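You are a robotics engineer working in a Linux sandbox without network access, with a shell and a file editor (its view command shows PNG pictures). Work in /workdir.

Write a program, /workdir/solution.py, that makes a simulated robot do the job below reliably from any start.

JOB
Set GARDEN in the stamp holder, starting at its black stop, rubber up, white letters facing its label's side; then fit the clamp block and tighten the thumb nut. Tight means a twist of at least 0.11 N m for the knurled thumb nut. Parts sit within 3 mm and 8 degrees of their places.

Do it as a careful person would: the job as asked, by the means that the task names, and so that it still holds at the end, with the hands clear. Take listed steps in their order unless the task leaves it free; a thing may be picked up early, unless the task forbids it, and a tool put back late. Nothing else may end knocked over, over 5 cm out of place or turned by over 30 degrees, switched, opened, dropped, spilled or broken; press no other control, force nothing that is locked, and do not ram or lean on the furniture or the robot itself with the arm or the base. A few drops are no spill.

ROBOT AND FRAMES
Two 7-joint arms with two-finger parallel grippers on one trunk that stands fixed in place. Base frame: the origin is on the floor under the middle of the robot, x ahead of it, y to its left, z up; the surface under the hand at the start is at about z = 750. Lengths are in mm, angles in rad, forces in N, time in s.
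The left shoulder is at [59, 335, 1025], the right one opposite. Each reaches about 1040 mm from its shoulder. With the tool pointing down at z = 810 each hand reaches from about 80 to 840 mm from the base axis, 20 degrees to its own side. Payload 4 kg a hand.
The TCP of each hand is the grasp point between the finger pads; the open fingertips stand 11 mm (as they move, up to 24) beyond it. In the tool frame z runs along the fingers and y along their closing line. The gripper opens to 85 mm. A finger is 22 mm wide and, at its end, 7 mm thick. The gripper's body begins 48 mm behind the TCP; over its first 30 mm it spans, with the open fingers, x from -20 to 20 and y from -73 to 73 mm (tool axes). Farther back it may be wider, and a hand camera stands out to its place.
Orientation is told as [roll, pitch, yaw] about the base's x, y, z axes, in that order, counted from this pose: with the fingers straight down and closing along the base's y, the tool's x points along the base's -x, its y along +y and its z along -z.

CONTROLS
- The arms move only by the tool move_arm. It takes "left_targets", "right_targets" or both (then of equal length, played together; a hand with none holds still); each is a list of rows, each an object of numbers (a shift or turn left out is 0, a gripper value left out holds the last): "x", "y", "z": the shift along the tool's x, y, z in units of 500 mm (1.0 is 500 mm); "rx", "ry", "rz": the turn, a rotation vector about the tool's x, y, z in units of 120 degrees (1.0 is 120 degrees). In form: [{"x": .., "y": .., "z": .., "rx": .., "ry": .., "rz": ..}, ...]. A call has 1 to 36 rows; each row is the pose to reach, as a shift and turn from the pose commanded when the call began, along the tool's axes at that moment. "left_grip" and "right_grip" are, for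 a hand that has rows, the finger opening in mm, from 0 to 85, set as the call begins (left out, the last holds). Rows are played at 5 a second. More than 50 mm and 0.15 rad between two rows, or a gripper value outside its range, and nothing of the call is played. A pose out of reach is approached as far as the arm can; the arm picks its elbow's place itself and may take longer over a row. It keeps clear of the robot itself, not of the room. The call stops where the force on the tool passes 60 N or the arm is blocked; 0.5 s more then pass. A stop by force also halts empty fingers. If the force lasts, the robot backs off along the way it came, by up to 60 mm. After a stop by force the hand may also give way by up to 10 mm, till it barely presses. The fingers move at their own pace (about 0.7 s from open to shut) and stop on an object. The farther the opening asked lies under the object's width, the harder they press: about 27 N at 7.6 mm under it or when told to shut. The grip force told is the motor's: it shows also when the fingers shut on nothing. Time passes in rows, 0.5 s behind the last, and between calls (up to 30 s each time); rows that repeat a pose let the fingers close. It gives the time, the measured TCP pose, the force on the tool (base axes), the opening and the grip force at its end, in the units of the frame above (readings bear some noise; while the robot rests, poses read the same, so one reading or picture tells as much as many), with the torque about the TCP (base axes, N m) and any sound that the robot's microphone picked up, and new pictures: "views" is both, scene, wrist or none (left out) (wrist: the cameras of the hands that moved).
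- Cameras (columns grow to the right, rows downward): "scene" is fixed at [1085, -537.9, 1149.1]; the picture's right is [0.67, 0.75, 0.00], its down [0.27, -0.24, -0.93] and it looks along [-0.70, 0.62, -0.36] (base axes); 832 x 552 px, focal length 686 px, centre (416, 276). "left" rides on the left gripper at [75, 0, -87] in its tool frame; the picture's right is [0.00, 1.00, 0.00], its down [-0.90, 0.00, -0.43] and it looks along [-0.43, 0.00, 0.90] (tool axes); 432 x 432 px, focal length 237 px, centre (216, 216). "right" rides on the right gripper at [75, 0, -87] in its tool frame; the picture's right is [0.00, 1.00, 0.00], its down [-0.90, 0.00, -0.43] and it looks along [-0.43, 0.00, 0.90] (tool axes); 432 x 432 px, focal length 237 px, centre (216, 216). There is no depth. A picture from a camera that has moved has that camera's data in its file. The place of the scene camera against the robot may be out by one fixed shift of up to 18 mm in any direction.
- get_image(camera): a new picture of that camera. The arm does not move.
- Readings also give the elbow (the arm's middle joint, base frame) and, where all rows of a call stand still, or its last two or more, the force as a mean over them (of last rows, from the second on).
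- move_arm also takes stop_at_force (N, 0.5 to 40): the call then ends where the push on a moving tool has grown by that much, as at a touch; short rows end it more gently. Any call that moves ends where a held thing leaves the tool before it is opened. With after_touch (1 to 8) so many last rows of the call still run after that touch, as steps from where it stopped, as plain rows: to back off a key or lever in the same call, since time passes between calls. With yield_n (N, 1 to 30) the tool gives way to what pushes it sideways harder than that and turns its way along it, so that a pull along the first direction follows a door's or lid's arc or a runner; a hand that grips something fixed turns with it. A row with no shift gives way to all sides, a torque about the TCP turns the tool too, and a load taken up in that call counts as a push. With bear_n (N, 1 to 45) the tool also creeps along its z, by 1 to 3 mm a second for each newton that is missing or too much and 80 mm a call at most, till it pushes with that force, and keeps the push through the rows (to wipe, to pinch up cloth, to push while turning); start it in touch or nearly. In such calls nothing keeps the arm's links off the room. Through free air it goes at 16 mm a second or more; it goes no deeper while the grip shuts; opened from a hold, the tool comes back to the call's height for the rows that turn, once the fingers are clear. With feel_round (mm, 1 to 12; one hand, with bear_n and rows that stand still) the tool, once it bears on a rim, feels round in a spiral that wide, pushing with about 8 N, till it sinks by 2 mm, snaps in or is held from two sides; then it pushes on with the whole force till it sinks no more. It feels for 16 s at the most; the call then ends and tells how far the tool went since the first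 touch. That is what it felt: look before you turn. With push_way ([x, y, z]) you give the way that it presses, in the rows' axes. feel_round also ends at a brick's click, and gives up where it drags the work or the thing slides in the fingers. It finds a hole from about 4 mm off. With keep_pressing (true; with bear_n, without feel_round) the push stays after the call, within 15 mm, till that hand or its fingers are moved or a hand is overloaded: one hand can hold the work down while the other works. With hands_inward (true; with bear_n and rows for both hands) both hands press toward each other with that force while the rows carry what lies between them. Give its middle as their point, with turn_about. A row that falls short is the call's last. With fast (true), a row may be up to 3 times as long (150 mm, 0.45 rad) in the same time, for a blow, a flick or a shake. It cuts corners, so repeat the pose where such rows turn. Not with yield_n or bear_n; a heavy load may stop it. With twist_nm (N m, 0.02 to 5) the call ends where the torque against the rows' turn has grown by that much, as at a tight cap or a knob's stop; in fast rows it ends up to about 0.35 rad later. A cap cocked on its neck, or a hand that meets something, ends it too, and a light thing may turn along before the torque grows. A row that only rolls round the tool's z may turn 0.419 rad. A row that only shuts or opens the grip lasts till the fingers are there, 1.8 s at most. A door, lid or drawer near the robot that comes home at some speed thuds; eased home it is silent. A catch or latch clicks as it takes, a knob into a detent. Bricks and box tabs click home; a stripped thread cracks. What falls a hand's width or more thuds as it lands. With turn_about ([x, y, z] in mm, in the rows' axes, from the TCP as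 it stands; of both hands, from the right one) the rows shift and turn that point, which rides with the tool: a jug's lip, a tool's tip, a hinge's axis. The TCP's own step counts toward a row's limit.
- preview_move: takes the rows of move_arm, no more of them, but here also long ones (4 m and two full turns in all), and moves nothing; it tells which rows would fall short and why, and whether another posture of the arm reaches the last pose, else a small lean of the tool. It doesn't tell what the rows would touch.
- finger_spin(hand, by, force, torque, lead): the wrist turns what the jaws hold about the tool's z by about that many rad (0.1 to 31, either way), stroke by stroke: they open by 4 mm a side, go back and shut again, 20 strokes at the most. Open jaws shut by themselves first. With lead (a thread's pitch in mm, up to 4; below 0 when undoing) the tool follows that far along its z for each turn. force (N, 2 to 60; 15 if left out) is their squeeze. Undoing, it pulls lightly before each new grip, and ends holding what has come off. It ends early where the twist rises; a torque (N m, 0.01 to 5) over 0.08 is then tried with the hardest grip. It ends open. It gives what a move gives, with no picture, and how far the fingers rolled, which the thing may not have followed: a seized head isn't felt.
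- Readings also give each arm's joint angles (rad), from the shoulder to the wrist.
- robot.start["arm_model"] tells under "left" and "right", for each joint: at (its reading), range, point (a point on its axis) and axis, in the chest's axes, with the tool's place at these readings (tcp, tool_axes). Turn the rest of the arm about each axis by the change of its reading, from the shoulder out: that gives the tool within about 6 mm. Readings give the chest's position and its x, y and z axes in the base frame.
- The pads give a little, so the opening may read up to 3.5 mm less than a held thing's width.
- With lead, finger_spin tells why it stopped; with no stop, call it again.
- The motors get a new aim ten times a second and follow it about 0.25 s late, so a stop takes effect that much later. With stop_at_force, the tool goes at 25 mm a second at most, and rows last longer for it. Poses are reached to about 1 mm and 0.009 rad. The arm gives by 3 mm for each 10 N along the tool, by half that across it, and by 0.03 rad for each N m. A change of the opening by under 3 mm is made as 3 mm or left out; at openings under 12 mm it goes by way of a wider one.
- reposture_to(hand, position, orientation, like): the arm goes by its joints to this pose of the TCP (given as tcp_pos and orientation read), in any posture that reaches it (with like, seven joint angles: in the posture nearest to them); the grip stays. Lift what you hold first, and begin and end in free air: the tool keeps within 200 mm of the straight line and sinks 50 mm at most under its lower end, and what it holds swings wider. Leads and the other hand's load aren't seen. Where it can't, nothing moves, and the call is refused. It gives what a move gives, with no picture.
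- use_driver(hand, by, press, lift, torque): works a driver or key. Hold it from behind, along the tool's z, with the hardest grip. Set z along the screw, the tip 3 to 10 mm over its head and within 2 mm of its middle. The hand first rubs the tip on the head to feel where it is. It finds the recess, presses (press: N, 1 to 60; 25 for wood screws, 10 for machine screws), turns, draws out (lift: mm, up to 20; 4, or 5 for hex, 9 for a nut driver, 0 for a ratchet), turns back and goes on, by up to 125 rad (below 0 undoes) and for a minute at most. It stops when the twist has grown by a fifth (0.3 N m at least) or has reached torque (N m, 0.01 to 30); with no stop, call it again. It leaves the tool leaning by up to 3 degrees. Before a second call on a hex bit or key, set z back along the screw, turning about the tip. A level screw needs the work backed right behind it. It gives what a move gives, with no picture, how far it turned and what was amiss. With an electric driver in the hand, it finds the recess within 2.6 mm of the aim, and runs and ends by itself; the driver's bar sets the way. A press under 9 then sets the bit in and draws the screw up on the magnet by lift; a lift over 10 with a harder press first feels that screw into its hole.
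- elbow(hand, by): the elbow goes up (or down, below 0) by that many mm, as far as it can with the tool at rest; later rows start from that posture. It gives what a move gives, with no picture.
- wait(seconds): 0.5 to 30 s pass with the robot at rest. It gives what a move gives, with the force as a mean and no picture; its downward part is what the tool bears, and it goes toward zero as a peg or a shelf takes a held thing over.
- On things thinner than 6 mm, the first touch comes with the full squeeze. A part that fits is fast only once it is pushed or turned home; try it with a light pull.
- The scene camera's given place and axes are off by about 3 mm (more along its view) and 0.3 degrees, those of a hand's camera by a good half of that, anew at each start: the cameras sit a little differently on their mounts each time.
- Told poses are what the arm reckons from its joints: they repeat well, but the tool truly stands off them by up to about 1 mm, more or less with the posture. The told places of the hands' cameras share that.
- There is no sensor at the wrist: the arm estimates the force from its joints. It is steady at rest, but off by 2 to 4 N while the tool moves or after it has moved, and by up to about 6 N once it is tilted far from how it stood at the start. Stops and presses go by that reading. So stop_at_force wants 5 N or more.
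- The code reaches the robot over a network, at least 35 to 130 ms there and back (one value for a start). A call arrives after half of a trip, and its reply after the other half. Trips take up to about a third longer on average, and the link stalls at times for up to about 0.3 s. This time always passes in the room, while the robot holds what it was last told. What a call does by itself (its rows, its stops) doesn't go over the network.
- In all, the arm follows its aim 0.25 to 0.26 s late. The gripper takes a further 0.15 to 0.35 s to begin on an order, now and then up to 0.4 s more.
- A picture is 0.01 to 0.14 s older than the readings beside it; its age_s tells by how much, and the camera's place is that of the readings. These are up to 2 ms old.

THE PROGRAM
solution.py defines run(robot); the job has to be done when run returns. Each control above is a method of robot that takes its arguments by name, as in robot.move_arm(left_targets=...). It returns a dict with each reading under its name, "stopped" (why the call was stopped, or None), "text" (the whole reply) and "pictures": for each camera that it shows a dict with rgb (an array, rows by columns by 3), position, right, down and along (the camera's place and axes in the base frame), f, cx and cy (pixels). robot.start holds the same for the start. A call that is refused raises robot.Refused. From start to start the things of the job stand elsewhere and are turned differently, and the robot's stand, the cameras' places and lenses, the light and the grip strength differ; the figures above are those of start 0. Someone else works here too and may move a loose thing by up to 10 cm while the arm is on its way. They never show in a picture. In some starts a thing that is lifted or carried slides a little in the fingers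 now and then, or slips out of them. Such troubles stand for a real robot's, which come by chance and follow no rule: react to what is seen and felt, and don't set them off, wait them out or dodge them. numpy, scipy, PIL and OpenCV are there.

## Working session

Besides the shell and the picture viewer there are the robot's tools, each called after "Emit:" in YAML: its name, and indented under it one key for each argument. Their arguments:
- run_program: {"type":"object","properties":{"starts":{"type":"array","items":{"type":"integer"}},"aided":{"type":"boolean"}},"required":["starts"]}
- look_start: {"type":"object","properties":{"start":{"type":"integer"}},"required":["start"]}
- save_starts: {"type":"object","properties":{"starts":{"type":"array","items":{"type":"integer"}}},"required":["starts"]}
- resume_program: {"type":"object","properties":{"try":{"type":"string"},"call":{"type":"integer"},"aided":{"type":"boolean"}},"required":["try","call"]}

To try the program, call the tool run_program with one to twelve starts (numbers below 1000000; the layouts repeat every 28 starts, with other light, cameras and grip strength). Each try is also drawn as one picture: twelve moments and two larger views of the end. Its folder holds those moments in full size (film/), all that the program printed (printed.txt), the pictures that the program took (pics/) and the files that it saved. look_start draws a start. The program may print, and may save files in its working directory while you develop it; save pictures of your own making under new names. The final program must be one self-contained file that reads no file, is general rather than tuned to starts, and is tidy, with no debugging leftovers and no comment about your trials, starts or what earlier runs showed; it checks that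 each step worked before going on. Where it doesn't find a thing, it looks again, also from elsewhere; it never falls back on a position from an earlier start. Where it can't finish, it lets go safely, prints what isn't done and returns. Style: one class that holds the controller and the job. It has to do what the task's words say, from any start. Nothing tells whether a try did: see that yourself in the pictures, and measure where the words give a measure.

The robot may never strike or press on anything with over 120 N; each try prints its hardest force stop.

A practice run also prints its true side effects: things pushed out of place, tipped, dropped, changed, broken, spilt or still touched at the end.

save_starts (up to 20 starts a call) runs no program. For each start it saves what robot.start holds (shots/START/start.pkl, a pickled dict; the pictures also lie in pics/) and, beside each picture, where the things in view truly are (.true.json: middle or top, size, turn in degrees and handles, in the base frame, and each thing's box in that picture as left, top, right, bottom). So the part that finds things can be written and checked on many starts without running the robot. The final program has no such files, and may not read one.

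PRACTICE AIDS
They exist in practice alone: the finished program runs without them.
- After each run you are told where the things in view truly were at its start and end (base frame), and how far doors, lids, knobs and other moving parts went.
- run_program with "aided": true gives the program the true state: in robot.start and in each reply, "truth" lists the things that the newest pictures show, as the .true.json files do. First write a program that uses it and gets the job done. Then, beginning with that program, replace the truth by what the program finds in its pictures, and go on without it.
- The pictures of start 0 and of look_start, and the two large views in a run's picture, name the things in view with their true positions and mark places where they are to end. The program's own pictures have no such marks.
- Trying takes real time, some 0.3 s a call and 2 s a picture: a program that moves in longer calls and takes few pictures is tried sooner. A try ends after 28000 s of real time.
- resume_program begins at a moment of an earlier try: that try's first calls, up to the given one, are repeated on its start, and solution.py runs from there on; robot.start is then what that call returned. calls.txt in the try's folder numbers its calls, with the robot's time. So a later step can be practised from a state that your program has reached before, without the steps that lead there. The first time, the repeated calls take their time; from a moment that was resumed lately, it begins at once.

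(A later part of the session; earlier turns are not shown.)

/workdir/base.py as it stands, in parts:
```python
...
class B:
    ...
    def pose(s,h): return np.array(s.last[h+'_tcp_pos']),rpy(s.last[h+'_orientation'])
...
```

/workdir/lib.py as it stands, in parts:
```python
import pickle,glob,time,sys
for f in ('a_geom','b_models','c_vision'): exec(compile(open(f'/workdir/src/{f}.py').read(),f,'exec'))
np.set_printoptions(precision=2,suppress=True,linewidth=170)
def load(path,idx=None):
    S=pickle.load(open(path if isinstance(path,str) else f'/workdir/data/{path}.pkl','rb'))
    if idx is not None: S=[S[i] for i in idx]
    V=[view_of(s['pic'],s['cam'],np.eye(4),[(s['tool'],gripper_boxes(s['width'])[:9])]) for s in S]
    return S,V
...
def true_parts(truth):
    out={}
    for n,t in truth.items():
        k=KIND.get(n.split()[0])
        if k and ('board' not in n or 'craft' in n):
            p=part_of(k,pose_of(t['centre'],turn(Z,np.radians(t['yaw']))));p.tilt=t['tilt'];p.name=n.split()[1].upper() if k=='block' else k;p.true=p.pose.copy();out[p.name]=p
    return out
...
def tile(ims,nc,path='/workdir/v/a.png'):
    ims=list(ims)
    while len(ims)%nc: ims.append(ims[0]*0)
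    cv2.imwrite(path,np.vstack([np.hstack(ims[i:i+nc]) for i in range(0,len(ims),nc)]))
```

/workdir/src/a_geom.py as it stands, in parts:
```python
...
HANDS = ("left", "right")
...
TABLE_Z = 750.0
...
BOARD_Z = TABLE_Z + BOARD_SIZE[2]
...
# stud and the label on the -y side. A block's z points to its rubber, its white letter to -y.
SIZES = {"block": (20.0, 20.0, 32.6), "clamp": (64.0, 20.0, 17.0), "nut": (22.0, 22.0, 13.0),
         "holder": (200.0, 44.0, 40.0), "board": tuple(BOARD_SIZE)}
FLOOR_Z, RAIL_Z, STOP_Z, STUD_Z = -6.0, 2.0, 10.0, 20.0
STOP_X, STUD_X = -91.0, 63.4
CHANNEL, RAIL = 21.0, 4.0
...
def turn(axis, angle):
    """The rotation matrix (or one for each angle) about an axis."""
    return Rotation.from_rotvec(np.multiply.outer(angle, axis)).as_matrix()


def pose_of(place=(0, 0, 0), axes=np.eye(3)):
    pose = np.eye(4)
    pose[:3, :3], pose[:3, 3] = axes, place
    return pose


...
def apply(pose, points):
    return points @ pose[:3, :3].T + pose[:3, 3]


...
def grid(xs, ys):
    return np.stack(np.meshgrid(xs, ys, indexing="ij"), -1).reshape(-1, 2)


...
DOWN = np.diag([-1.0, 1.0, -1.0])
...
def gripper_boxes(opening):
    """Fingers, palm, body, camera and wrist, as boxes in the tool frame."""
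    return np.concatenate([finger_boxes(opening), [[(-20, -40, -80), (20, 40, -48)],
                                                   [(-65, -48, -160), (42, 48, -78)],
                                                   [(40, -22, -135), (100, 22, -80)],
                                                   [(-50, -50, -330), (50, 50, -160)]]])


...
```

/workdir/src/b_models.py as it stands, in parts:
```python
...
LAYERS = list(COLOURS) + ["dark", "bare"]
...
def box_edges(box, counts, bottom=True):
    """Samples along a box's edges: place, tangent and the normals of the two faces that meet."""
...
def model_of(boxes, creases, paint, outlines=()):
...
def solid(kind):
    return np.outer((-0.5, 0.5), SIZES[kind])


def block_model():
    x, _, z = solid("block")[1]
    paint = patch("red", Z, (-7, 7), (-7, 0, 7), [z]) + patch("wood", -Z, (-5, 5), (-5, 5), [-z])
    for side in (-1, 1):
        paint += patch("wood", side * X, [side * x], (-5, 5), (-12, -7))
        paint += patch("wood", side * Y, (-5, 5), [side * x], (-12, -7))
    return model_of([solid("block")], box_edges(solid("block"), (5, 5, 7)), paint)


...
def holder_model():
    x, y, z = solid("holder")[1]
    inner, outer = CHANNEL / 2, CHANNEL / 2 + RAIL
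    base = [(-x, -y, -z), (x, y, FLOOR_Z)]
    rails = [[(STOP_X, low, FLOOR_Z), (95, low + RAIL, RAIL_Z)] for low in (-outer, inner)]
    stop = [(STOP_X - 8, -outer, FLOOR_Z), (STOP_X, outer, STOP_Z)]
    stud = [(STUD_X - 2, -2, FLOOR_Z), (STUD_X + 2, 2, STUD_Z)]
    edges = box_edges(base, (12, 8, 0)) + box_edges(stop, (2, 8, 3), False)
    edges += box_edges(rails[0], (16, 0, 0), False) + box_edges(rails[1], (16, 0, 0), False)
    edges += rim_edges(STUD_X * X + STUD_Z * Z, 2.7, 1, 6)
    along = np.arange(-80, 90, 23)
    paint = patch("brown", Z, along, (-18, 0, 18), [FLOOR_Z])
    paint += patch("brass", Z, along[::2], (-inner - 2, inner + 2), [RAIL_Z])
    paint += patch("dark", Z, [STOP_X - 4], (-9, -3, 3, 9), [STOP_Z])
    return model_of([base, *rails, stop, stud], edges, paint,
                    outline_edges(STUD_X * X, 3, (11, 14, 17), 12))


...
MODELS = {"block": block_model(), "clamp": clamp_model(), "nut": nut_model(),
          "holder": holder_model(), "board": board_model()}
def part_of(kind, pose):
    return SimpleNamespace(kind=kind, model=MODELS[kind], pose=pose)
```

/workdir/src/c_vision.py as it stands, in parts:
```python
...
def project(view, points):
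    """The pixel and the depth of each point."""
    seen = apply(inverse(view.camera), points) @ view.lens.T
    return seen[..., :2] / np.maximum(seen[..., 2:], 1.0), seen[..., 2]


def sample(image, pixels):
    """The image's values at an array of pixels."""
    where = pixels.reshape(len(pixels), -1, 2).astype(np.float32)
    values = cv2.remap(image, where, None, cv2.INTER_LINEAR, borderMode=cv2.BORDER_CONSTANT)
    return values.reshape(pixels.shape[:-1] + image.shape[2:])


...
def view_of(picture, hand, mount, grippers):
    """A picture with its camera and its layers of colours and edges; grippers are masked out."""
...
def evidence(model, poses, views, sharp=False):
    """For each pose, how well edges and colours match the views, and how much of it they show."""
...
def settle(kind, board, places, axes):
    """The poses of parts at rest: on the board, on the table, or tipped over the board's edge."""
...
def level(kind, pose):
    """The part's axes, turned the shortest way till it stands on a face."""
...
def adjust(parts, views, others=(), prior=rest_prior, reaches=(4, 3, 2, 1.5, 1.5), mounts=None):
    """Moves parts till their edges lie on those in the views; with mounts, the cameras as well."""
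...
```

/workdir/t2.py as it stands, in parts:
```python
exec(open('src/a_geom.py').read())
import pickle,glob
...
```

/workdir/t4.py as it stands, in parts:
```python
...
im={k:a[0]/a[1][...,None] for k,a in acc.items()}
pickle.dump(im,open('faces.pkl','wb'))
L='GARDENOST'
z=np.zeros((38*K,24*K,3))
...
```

```bash
cd /workdir && python - <<'E'
import re
p='src/a_geom.py';s=open(p).read()
s=s.replace('"block": (20.0, 20.0, 32.6), "clamp": (64.0, 20.0, 17.0), "nut": (22.0, 22.0, 13.0)','"block": (19.8, 19.8, 32.5), "clamp": (64.0, 20.0, 17.0), "nut": (21.5, 21.5, 12.7)').replace('-91.0, 63.4','-91.0, 63.5')
open(p,'w').write(s)
p='src/b_models.py';s=open(p).read()
s=s.replace('''    return model_of([solid("block")], box_edges(solid("block"), (5, 5, 7)), paint)''','''    bevelled = solid("block") - [0 * Z, 0.4 * Z]
    return model_of([solid("block")], box_edges(bevelled, (5, 5, 7)), paint)''')
s=s.replace('''    edges = box_edges(base, (12, 8, 0)) + box_edges(stop, (2, 8, 3), False)''','''    edges = box_edges(np.add(base, [Z, -0.45 * Z]), (12, 8, 0)) + box_edges(stop, (2, 8, 3), False)''')
s=s.replace('(95, low + RAIL','(96, low + RAIL').replace('(STOP_X - 8, -outer','(STOP_X - 7.7, -outer')
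open(p,'w').write(s)
E
cat > src/d_find.py <<'E'


# The ways a part can rest: its axes, the range of its heading and the step to search it with.
ON_SIDE = turn(X, np.pi / 2)
RESTS = {"block": ((np.eye(3), 90, 15), (ON_SIDE @ ON_SIDE, 90, 15), (ON_SIDE, 360, 12)),
         "clamp": ((np.eye(3), 180, 7.5), (ON_SIDE, 180, 7.5)),
         "nut": ((np.eye(3), 1, 1), (ON_SIDE, 180, 15)), "holder": ((np.eye(3), 360, 3),)}
TINTS = {"block": ("red", "wood", "dark"), "clamp": ("grey",), "nut": ("brass", "wood"),
         "holder": ("brown",)}


def thinned(model, step):
    """The model with only some of its samples."""
    return SimpleNamespace(**{name: rows if name == "boxes" else rows[::step]
                              for name, rows in vars(model).items()})


def match(kind, poses, views, step=1, sharp=False):
    """How well the views bear out each pose, from 0 to 1."""
    edges, colours, _ = evidence(thinned(MODELS[kind], step), poses, views, sharp)
    return edges * (0.25 + 0.75 * colours)


def likely_places(kind, board, views, places):
    """Those places where the views show the part's colours with edges nearby."""
    points = settle(kind, board, places, np.eye(3))[:, :3, 3] - (kind == "holder") * 6 * Z
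    votes, seen = np.zeros(len(places)), np.zeros(len(places))
    for view in views:
        tint = np.float32(view.colours[[LAYERS.index(name) for name in TINTS[kind]]]).max(0)
        busy = cv2.dilate(np.float32(view.wide).max(0), np.ones((25, 25))) > 0.25
        pixels, depth = project(view, points)
        layers = np.dstack([cv2.dilate(tint, np.ones((5, 5))) * busy * view.free, view.free])
        vote, free = sample(layers, pixels[None])[0].T * ((depth > 40) & (depth < 400))
        votes, seen = votes + vote, seen + free
    return places[votes > 0.55 * seen + 0.01]


def search(kind, board, views, places, count):
    """Up to so many separate parts of a kind near the places, fitted and ranked by their match."""
    places = likely_places(kind, board, views, places)
    axes = np.concatenate([turn(Z, np.radians(np.arange(0, span, step))) @ rest
                           for rest, span, step in RESTS[kind]])
    if not len(places):
        return []
    poses = settle(kind, board, places.repeat(len(axes), 0), np.tile(axes, (len(places), 1, 1)))
    for step, keep in ((5, 20000), (2, 3000), (1, 1500)):
        poses = poses[np.argsort(-match(kind, poses, views, step))[:keep]]
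    found, nudges = [], grid(*[np.arange(-3.0, 3.1, 1.0)] * 2)
    while len(poses) and len(found) < count:
        here = np.linalg.norm(poses[:, :2, 3] - poses[0, :2, 3], axis=1) < 14
        starts, poses = poses[here][:4], poses[~here]
        spins = turn(Z, np.linspace(-2.5, 2.5, 5) / SIZES[kind][0] * 2)
        axes = np.concatenate([spins @ level(kind, start) for start in starts])
        near = settle(kind, board, (starts[:, None, :2, 3].repeat(len(spins), 0) + nudges).reshape(-1, 2),
                      axes.repeat(len(nudges), 0))
        part = part_of(kind, near[match(kind, near, views, sharp=True).argmax()])
        adjust([part], views, reaches=(3, 2, 1.5))
        part.match = match(kind, part.pose[None], views, sharp=True)[0]
        found.append(part)
    return sorted(found, key=lambda part: -part.match)


def find_board(views, near=None):
    """The board's best pose on a grid: all over the table, or close round an earlier guess."""
    if near is None:
        places = grid(np.arange(400, 900, 14.0), np.arange(-400, 400, 14.0))
        axes = turn(Z, np.radians(np.arange(0, 180, 4)))
    else:
        places = near[:2, 3] + grid(*[np.arange(-42, 43, 3.0)] * 2)
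        axes = turn(Z, np.radians(np.arange(-7, 7.1, 0.7))) @ near[:3, :3]
    poses = np.tile(pose_of(Z * (TABLE_Z + BOARD_Z) / 2), (len(places), len(axes), 1, 1))
    poses[:, :, :2, 3], poses[:, :, :3, :3] = places[:, None], axes
    poses = poses.reshape(-1, 4, 4)
    edges, colours, _ = evidence(MODELS["board"], poses, views)
    best = (colours + (0 if near is None else 0.3) * edges).argmax()
    board = part_of("board", poses[best])
    board.match = colours[best]
    return board
E
sed -i "s/'c_vision')/'c_vision','d_find')/" lib.py
cat > t7.py <<'E'
from lib import *
for s in map(int,sys.argv[1:]):
    S,V=load(s,range(10));T=true_parts(S[9]['truth']);t=time.time()
    d=pickle.load(open(f'shots/{s}/start.pkl','rb'))
    G=[(pose_of(d[h+'_tcp_pos'],Rotation.from_euler('xyz',d[h+'_orientation']).as_matrix()@DOWN),gripper_boxes(85)[:9]) for h in HANDS]
    b=find_board([view_of(p,k,np.eye(4),G) for k,p in d['pictures'].items()]);t0=time.time()-t
    e0=(b.pose-T['board'].true)[:2,3];m0=b.match
    b=find_board(V,b.pose);adjust([b],V)
    print('==',s,'board',e0,round(m0,2),(b.pose-T['board'].true)[:2,3],round(b.match,2),round(t0,1),round(time.time()-t,1))
    pl=apply(b.pose,np.c_[grid(np.arange(-400,400,3.5),np.arange(-230,230,3.5)),np.zeros(229*132)])[:,:2]
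    for k,n in(('holder',3),('block',14),('clamp',4),('nut',4)):
        t=time.time();F=search(k,b.pose,V,pl,n);o=[]
        for p in F:
            q=min(T.values(),key=lambda q:np.linalg.norm((q.true-p.pose)[:3,3])+1e3*(q.kind=='board'));e=np.linalg.norm((q.true-p.pose)[:3,3])
            o.append(f"{q.name if e<25 else '-'}{'' if e<2.5 or e>=25 else '!%d'%e}:{p.match:.2f}")
        print('  ',k,len(likely_places(k,b.pose,V,pl)),f'{time.time()-t:.1f}s',*o)
E
export OMP_NUM_THREADS=1; (python t7.py 1 6 7 8 13 15 > /tmp/o1 &  python t7.py 16 17 21 23 26 27 > /tmp/o2; wait); cat /tmp/o1 /tmp/o2
```

```text
== 1 board [-4.  1.] 0.86 [ 0.02 -1.47] 0.94 1.7 2.5
   holder 3495 7.2s holder:0.54 holder!11:0.43 holder!13:0.40
   block 5860 2.4s E:0.65 R:0.65 S:0.64 N:0.63 A:0.61 T:0.58 G:0.57 O:0.57 D:0.56 -:0.28 -:0.27 -:0.26 -:0.24 -:0.23
   clamp 6330 2.8s clamp:0.55 -:0.38 -:0.38 -:0.36
   nut 5414 1.2s nut:0.57 -:0.25 -:0.25 -:0.23
== 6 board [-4. -2.] 0.8 [-0.44 -0.46] 0.93 1.5 2.3
   holder 3074 6.4s holder:0.55 holder!15:0.41 holder!9:0.37
   block 5728 2.3s R:0.63 N:0.63 E:0.61 D:0.60 T:0.59 O:0.59 A!2:0.59 G:0.59 S:0.50 -:0.26 -:0.23 -:0.22 -:0.20 -:0.20
   clamp 6031 2.8s clamp:0.53 -:0.39 -:0.37 -:0.34
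   nut 5039 1.3s nut!2:0.58 -:0.31 -:0.30 -:0.26
== 7 board [-4. -4.] 0.81 [-0.18 -1.45] 0.93 1.6 2.4
   holder 1848 4.4s holder:0.54 holder!14:0.43 holder!14:0.40
   block 5840 2.2s A!3:0.59 S:0.57 N!3:0.55 D:0.55 O:0.54 T:0.53 E:0.47 R:0.46 G:0.41 N!9:0.32 -:0.26 E!13:0.24 -:0.24 -:0.20
   clamp 6527 2.6s clamp!3:0.57 -:0.40 -:0.38 -:0.37
   nut 5045 1.1s nut:0.51 -:0.27 -:0.26 -:0.26
== 8 board [-9.  0.] 0.81 [-1.23 -0.88] 0.94 1.5 2.2
   holder 2869 5.9s holder:0.57 holder!15:0.48 -:0.43
   block 5350 2.2s A:0.59 E:0.54 G:0.52 R:0.52 T:0.52 S!2:0.51 N:0.50 D:0.50 O:0.48 -:0.27 -:0.25 -:0.24 -:0.22 -:0.21
   clamp 6266 2.7s clamp:0.48 -:0.38 -:0.36 -:0.33
   nut 5029 1.2s nut:0.45 -:0.30 -:0.23 -:0.23
== 13 board [ 4. -2.] 0.82 [-2.35 -1.48] 0.91 1.4 2.1
   holder 3145 5.6s holder:0.49 holder!9:0.33 -:0.26
   block 5969 2.2s N:0.64 S:0.60 E:0.60 D!4:0.57 A:0.56 O!3:0.55 G:0.53 T!3:0.52 R:0.40 -:0.31 -:0.31 D!8:0.25 -:0.23 nut!9:0.17
   clamp 6863 2.8s clamp:0.38 -:0.36 -:0.33 -:0.32
   nut 4906 1.1s nut!3:0.46 -:0.35 -:0.26 -:0.22
== 15 board [3. 0.] 0.8 [0.84 0.57] 0.94 1.4 2.2
   holder 4676 8.2s holder:0.58 holder!7:0.44 holder!17:0.40
   block 6138 2.3s S:0.63 T:0.57 O:0.55 R:0.54 N:0.53 A:0.52 G:0.51 E!2:0.50 D:0.49 -:0.30 -:0.30 -:0.29 -:0.26 -:0.24
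   clamp 5521 2.4s clamp:0.52 -:0.40 -:0.39 -:0.33
   nut 5798 1.3s nut:0.53 -:0.27 -:0.25 -:0.25
== 16 board [0. 1.] 0.87 [-0.89  0.44] 0.95 1.9 2.8
   holder 3751 9.1s holder:0.58 holder!12:0.45 holder!17:0.43
   block 5950 2.5s O:0.61 D:0.61 T:0.57 N:0.56 A:0.54 S:0.53 E:0.53 R:0.52 G:0.49 -:0.37 -:0.32 -:0.27 -:0.24 -:0.23
   clamp 5918 2.7s clamp:0.50 -:0.40 -:0.35 -:0.33
   nut 5768 1.3s nut:0.51 -:0.26 -:0.23 -:0.23
== 17 board [-4. -4.] 0.79 [-1.2   1.66] 0.94 1.5 2.3
   holder 4634 8.5s holder:0.52 holder!12:0.46 -:0.46
   block 6486 2.4s S:0.61 N:0.61 E:0.60 A:0.59 T:0.58 D:0.57 O:0.55 R:0.53 G:0.52 -:0.39 -:0.34 -:0.33 -:0.32 -:0.21
   clamp 5930 2.7s clamp!3:0.54 -:0.36 -:0.33 -:0.31
   nut 6269 1.3s nut:0.52 G!12:0.35 -:0.30 -:0.19
== 21 board [ 7. -2.] 0.78 [ 0.76 -1.17] 0.88 1.6 2.4
   holder 1993 4.5s holder!2:0.49 holder!18:0.37 holder!9:0.36
   block 5953 2.2s E!3:0.50 R!2:0.45 D!4:0.41 G!3:0.39 A:0.38 S!3:0.37 N:0.35 T!2:0.33 O!4:0.33 -:0.30 -:0.25 -:0.23 -:0.19 -:0.19
   clamp 6269 2.7s -:0.37 clamp!4:0.32 -:0.29 -:0.29
   nut 5135 1.1s nut!4:0.36 -:0.27 -:0.24 -:0.21
== 23 board [-6. 21.] 0.81 [-0.4   0.45] 0.92 1.6 2.3
   holder 3555 6.8s holder:0.68 holder!14:0.58 -:0.57
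   block 6424 2.3s E:0.70 N:0.69 D:0.68 A:0.67 O:0.67 T:0.66 R:0.66 S:0.66 G:0.65 -:0.38 -:0.32 -:0.27 -:0.26 -:0.25
   clamp 6083 2.4s clamp:0.62 -:0.45 -:0.43 -:0.36
   nut 5757 1.3s nut:0.62 -:0.35 -:0.27 -:0.26
== 26 board [-4. 18.] 0.81 [-0.55  0.14] 0.92 1.4 2.2
   holder 1818 4.2s holder:0.57 holder!17:0.39 holder!19:0.37
   block 5455 2.1s R:0.66 N:0.65 O:0.64 E:0.61 T:0.61 G:0.60 D:0.59 S:0.52 A:0.51 -:0.29 -:0.26 -:0.26 -:0.25 -:0.24
   clamp 5942 2.5s clamp:0.53 -:0.37 -:0.36 -:0.23
   nut 5335 1.2s nut:0.56 -:0.31 -:0.30 -:0.29
== 27 board [ 3. 21.] 0.82 [-0.46  1.44] 0.87 1.5 2.2
   holder 3409 7.0s holder:0.62 holder!14:0.49 -:0.45
   block 5752 2.2s N:0.69 R:0.67 G:0.65 O:0.64 D:0.61 S:0.59 A:0.59 T:0.58 E:0.54 -:0.32 -:0.28 -:0.28 -:0.27 -:0.24
   clamp 5872 2.6s clamp:0.48 -:0.37 -:0.36 -:0.22
   nut 5691 1.3s nut:0.55 holder!17:0.27 -:0.27 -:0.12
```

```bash
cd /workdir && cat > t8.py <<'E'
from lib import *
print(cv2.__version__)
im=pickle.load(open('faces.pkl','rb'))
def glyph(l,wd,ht,th,size,K=6):
    big=cv2.putText(np.zeros((160,160),np.uint8),l,(25,130),cv2.FONT_HERSHEY_SIMPLEX,4.5,255,th)
    x,y,w,h=cv2.boundingRect(big)
    g=cv2.resize(big[y:y+h,x:x+w],(int(wd*K/2)*2,int(ht*K/2)*2),interpolation=cv2.INTER_AREA)/255
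    return cv2.GaussianBlur(np.pad(g,[((size*K-n)//2,)*2 for n in g.shape]),(0,0),.6*K)
L='GARDENOST';rows=[[],[]]
for face,sz in(('top',16),('label',16)):
    obs={l:(-im['top',l][24:-24,24:-24,0][::-1] if face=='top' else im['label',l][114-21-48:114-21+48,24:-24,0]) for l in L}
    res=[]
    for wd,ht,th in itertools.product(np.arange(10,14.5,.7),np.arange(11.7,15,.7),(14,18,22,26)):
        res.append((np.mean([np.corrcoef(obs[l].ravel(),glyph(l,wd,ht,th,sz).ravel())[0,1] for l in L]),wd,ht,th))
    b=max(res);print(face,b)
    print(np.array([[np.corrcoef(obs[l].ravel(),glyph(m,*b[1:],sz).ravel())[0,1] for m in L] for l in L]))
    rows[0]+=[(obs[l]-obs[l].min())/np.ptp(obs[l])*255 for l in L];rows[1]+=[glyph(l,*b[1:],sz)*255 for l in L]
cv2.imwrite('v/a.png',np.vstack([np.hstack(r) for r in rows]))
for l in 'EA': print(im['label',l][3::6,22:26,0].mean(1).round(), im['label',l][93,3::6,0].round(),sep='\n')
print(im['top','E'][72,3::6,0].round())
for s in (1,6,7,8,13,14,15,16,17,19,21,23,26,27):
    S,V=load(s,[1,4,5,8]);print(s,*[np.median(v.rgb[(v.colours[0]>.5)&(v.free>0)],0).astype(int) for v in V])
E
python t8.py
```

```text
4.12.0
top (np.float64(0.9470233110910345), np.float64(10.7), np.float64(12.399999999999999), 18)
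[[0.91 0.23 0.58 0.82 0.63 0.55 0.85 0.75 0.15]
 [0.38 0.96 0.5  0.28 0.27 0.43 0.28 0.39 0.25]
 [0.67 0.53 0.95 0.7  0.63 0.75 0.64 0.61 0.21]
 [0.83 0.25 0.6  0.95 0.59 0.6  0.93 0.65 0.09]
 [0.67 0.43 0.68 0.61 0.89 0.47 0.62 0.76 0.37]
 [0.6  0.44 0.74 0.6  0.47 0.96 0.58 0.58 0.14]
 [0.82 0.07 0.54 0.9  0.53 0.54 0.93 0.6  0.08]
 [0.76 0.43 0.58 0.61 0.63 0.51 0.66 0.97 0.38]
 [0.18 0.33 0.26 0.11 0.37 0.05 0.13 0.36 0.99]]
label (np.float64(0.9007517515820633), np.float64(12.099999999999998), np.float64(14.499999999999996), 22)
[[ 0.87  0.27  0.6   0.8   0.49  0.46  0.85  0.63  0.22]
 [ 0.31  0.9   0.49  0.17  0.27  0.37  0.18  0.29  0.19]
 [ 0.57  0.38  0.9   0.67  0.56  0.59  0.57  0.51  0.21]
 [ 0.76  0.07  0.53  0.87  0.45  0.46  0.86  0.55  0.13]
 [ 0.47  0.26  0.58  0.49  0.82  0.37  0.49  0.62  0.34]
 [ 0.49  0.36  0.69  0.46  0.34  0.95  0.44  0.48  0.07]
 [ 0.83  0.11  0.47  0.87  0.35  0.42  0.95  0.51  0.08]
 [ 0.72  0.43  0.65  0.64  0.66  0.53  0.63  0.92  0.39]
 [ 0.03  0.19  0.09 -0.05  0.3  -0.17 -0.04  0.24  0.93]]
[144. 127. 136. 167. 158. 126.  71.  50.  47.  52.  49.  46.  45.  49.  52.  45.  44.  44.  47.  53.  47.  45.  48.  65. 102. 114. 113. 111. 109. 107. 106. 107. 105.
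  99.  88.  83.  81.  79.]
[ 52.  59.  75.  57.  35.  36.  78. 154. 167. 162. 148. 152. 156. 149. 144. 155. 138.  75.  30.  32.  41.  81. 123.  90.]
[106. 100. 108. 120. 122. 114.  88.  52.  34.  30.  30.  29.  29.  31.  31.  29.  29.  27.  28.  27.  28.  28.  35.  45.  69.  83.  98.  94.  92.  93.  91.  88.  86.
  82.  78.  75.  66.  56.]
[ 74.  82.  72.  38.  26.  24.  35. 115. 147. 126.  63.  65. 101. 137. 132.  83.  36.  25.  27.  33.  73.  96.  79.  74.]
[ 84.  98. 113. 128. 134. 134. 126.  83.  51.  53.  61.  64.  65.  65.  66.  80. 117. 132. 134. 134. 129. 116.  97.  89.]
1 [ 74 109  88] [ 82 119  95] [ 77 111  87] [ 84 122  96]
6 [65 93 72] [60 86 66] [61 88 68] [ 75 107  83]
7 [ 70 102  84] [56 81 66] [61 90 73] [64 95 76]
8 [ 80 113  88] [ 86 121  93] [ 82 116  89] [71 99 76]
13 [ 74 104  84] [64 90 72] [62 88 71] [69 95 74]
14 [66 93 73] [ 84 114  85] [ 84 114  84] [ 78 106  78]
15 [67 97 77] [ 77 110  87] [ 85 121  97] [ 81 116  93]
16 [ 92 137 110] [102 142 111] [103 143 112] [ 97 135 105]
17 [115 155 117] [116 154 118] [107 142 108] [116 153 119]
19 [ 83 118  92] [ 72 102  79] [65 93 71] [ 72 101  78]
21 [61 90 71] [54 79 62] [62 90 71] [64 94 73]
23 [ 92 128  97] [ 94 131  99] [ 93 129  97] [ 75 108  80]
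26 [ 78 112  84] [ 81 117  88] [ 86 123  92] [ 71 102  76]
27 [ 89 127 100] [ 82 114  88] [ 81 113  87] [ 73 102  78][ WARN:0@0.891] global loadsave.cpp:1063 imwrite_ Unsupported depth image for selected encoder is fallbacked to CV_8U.
```

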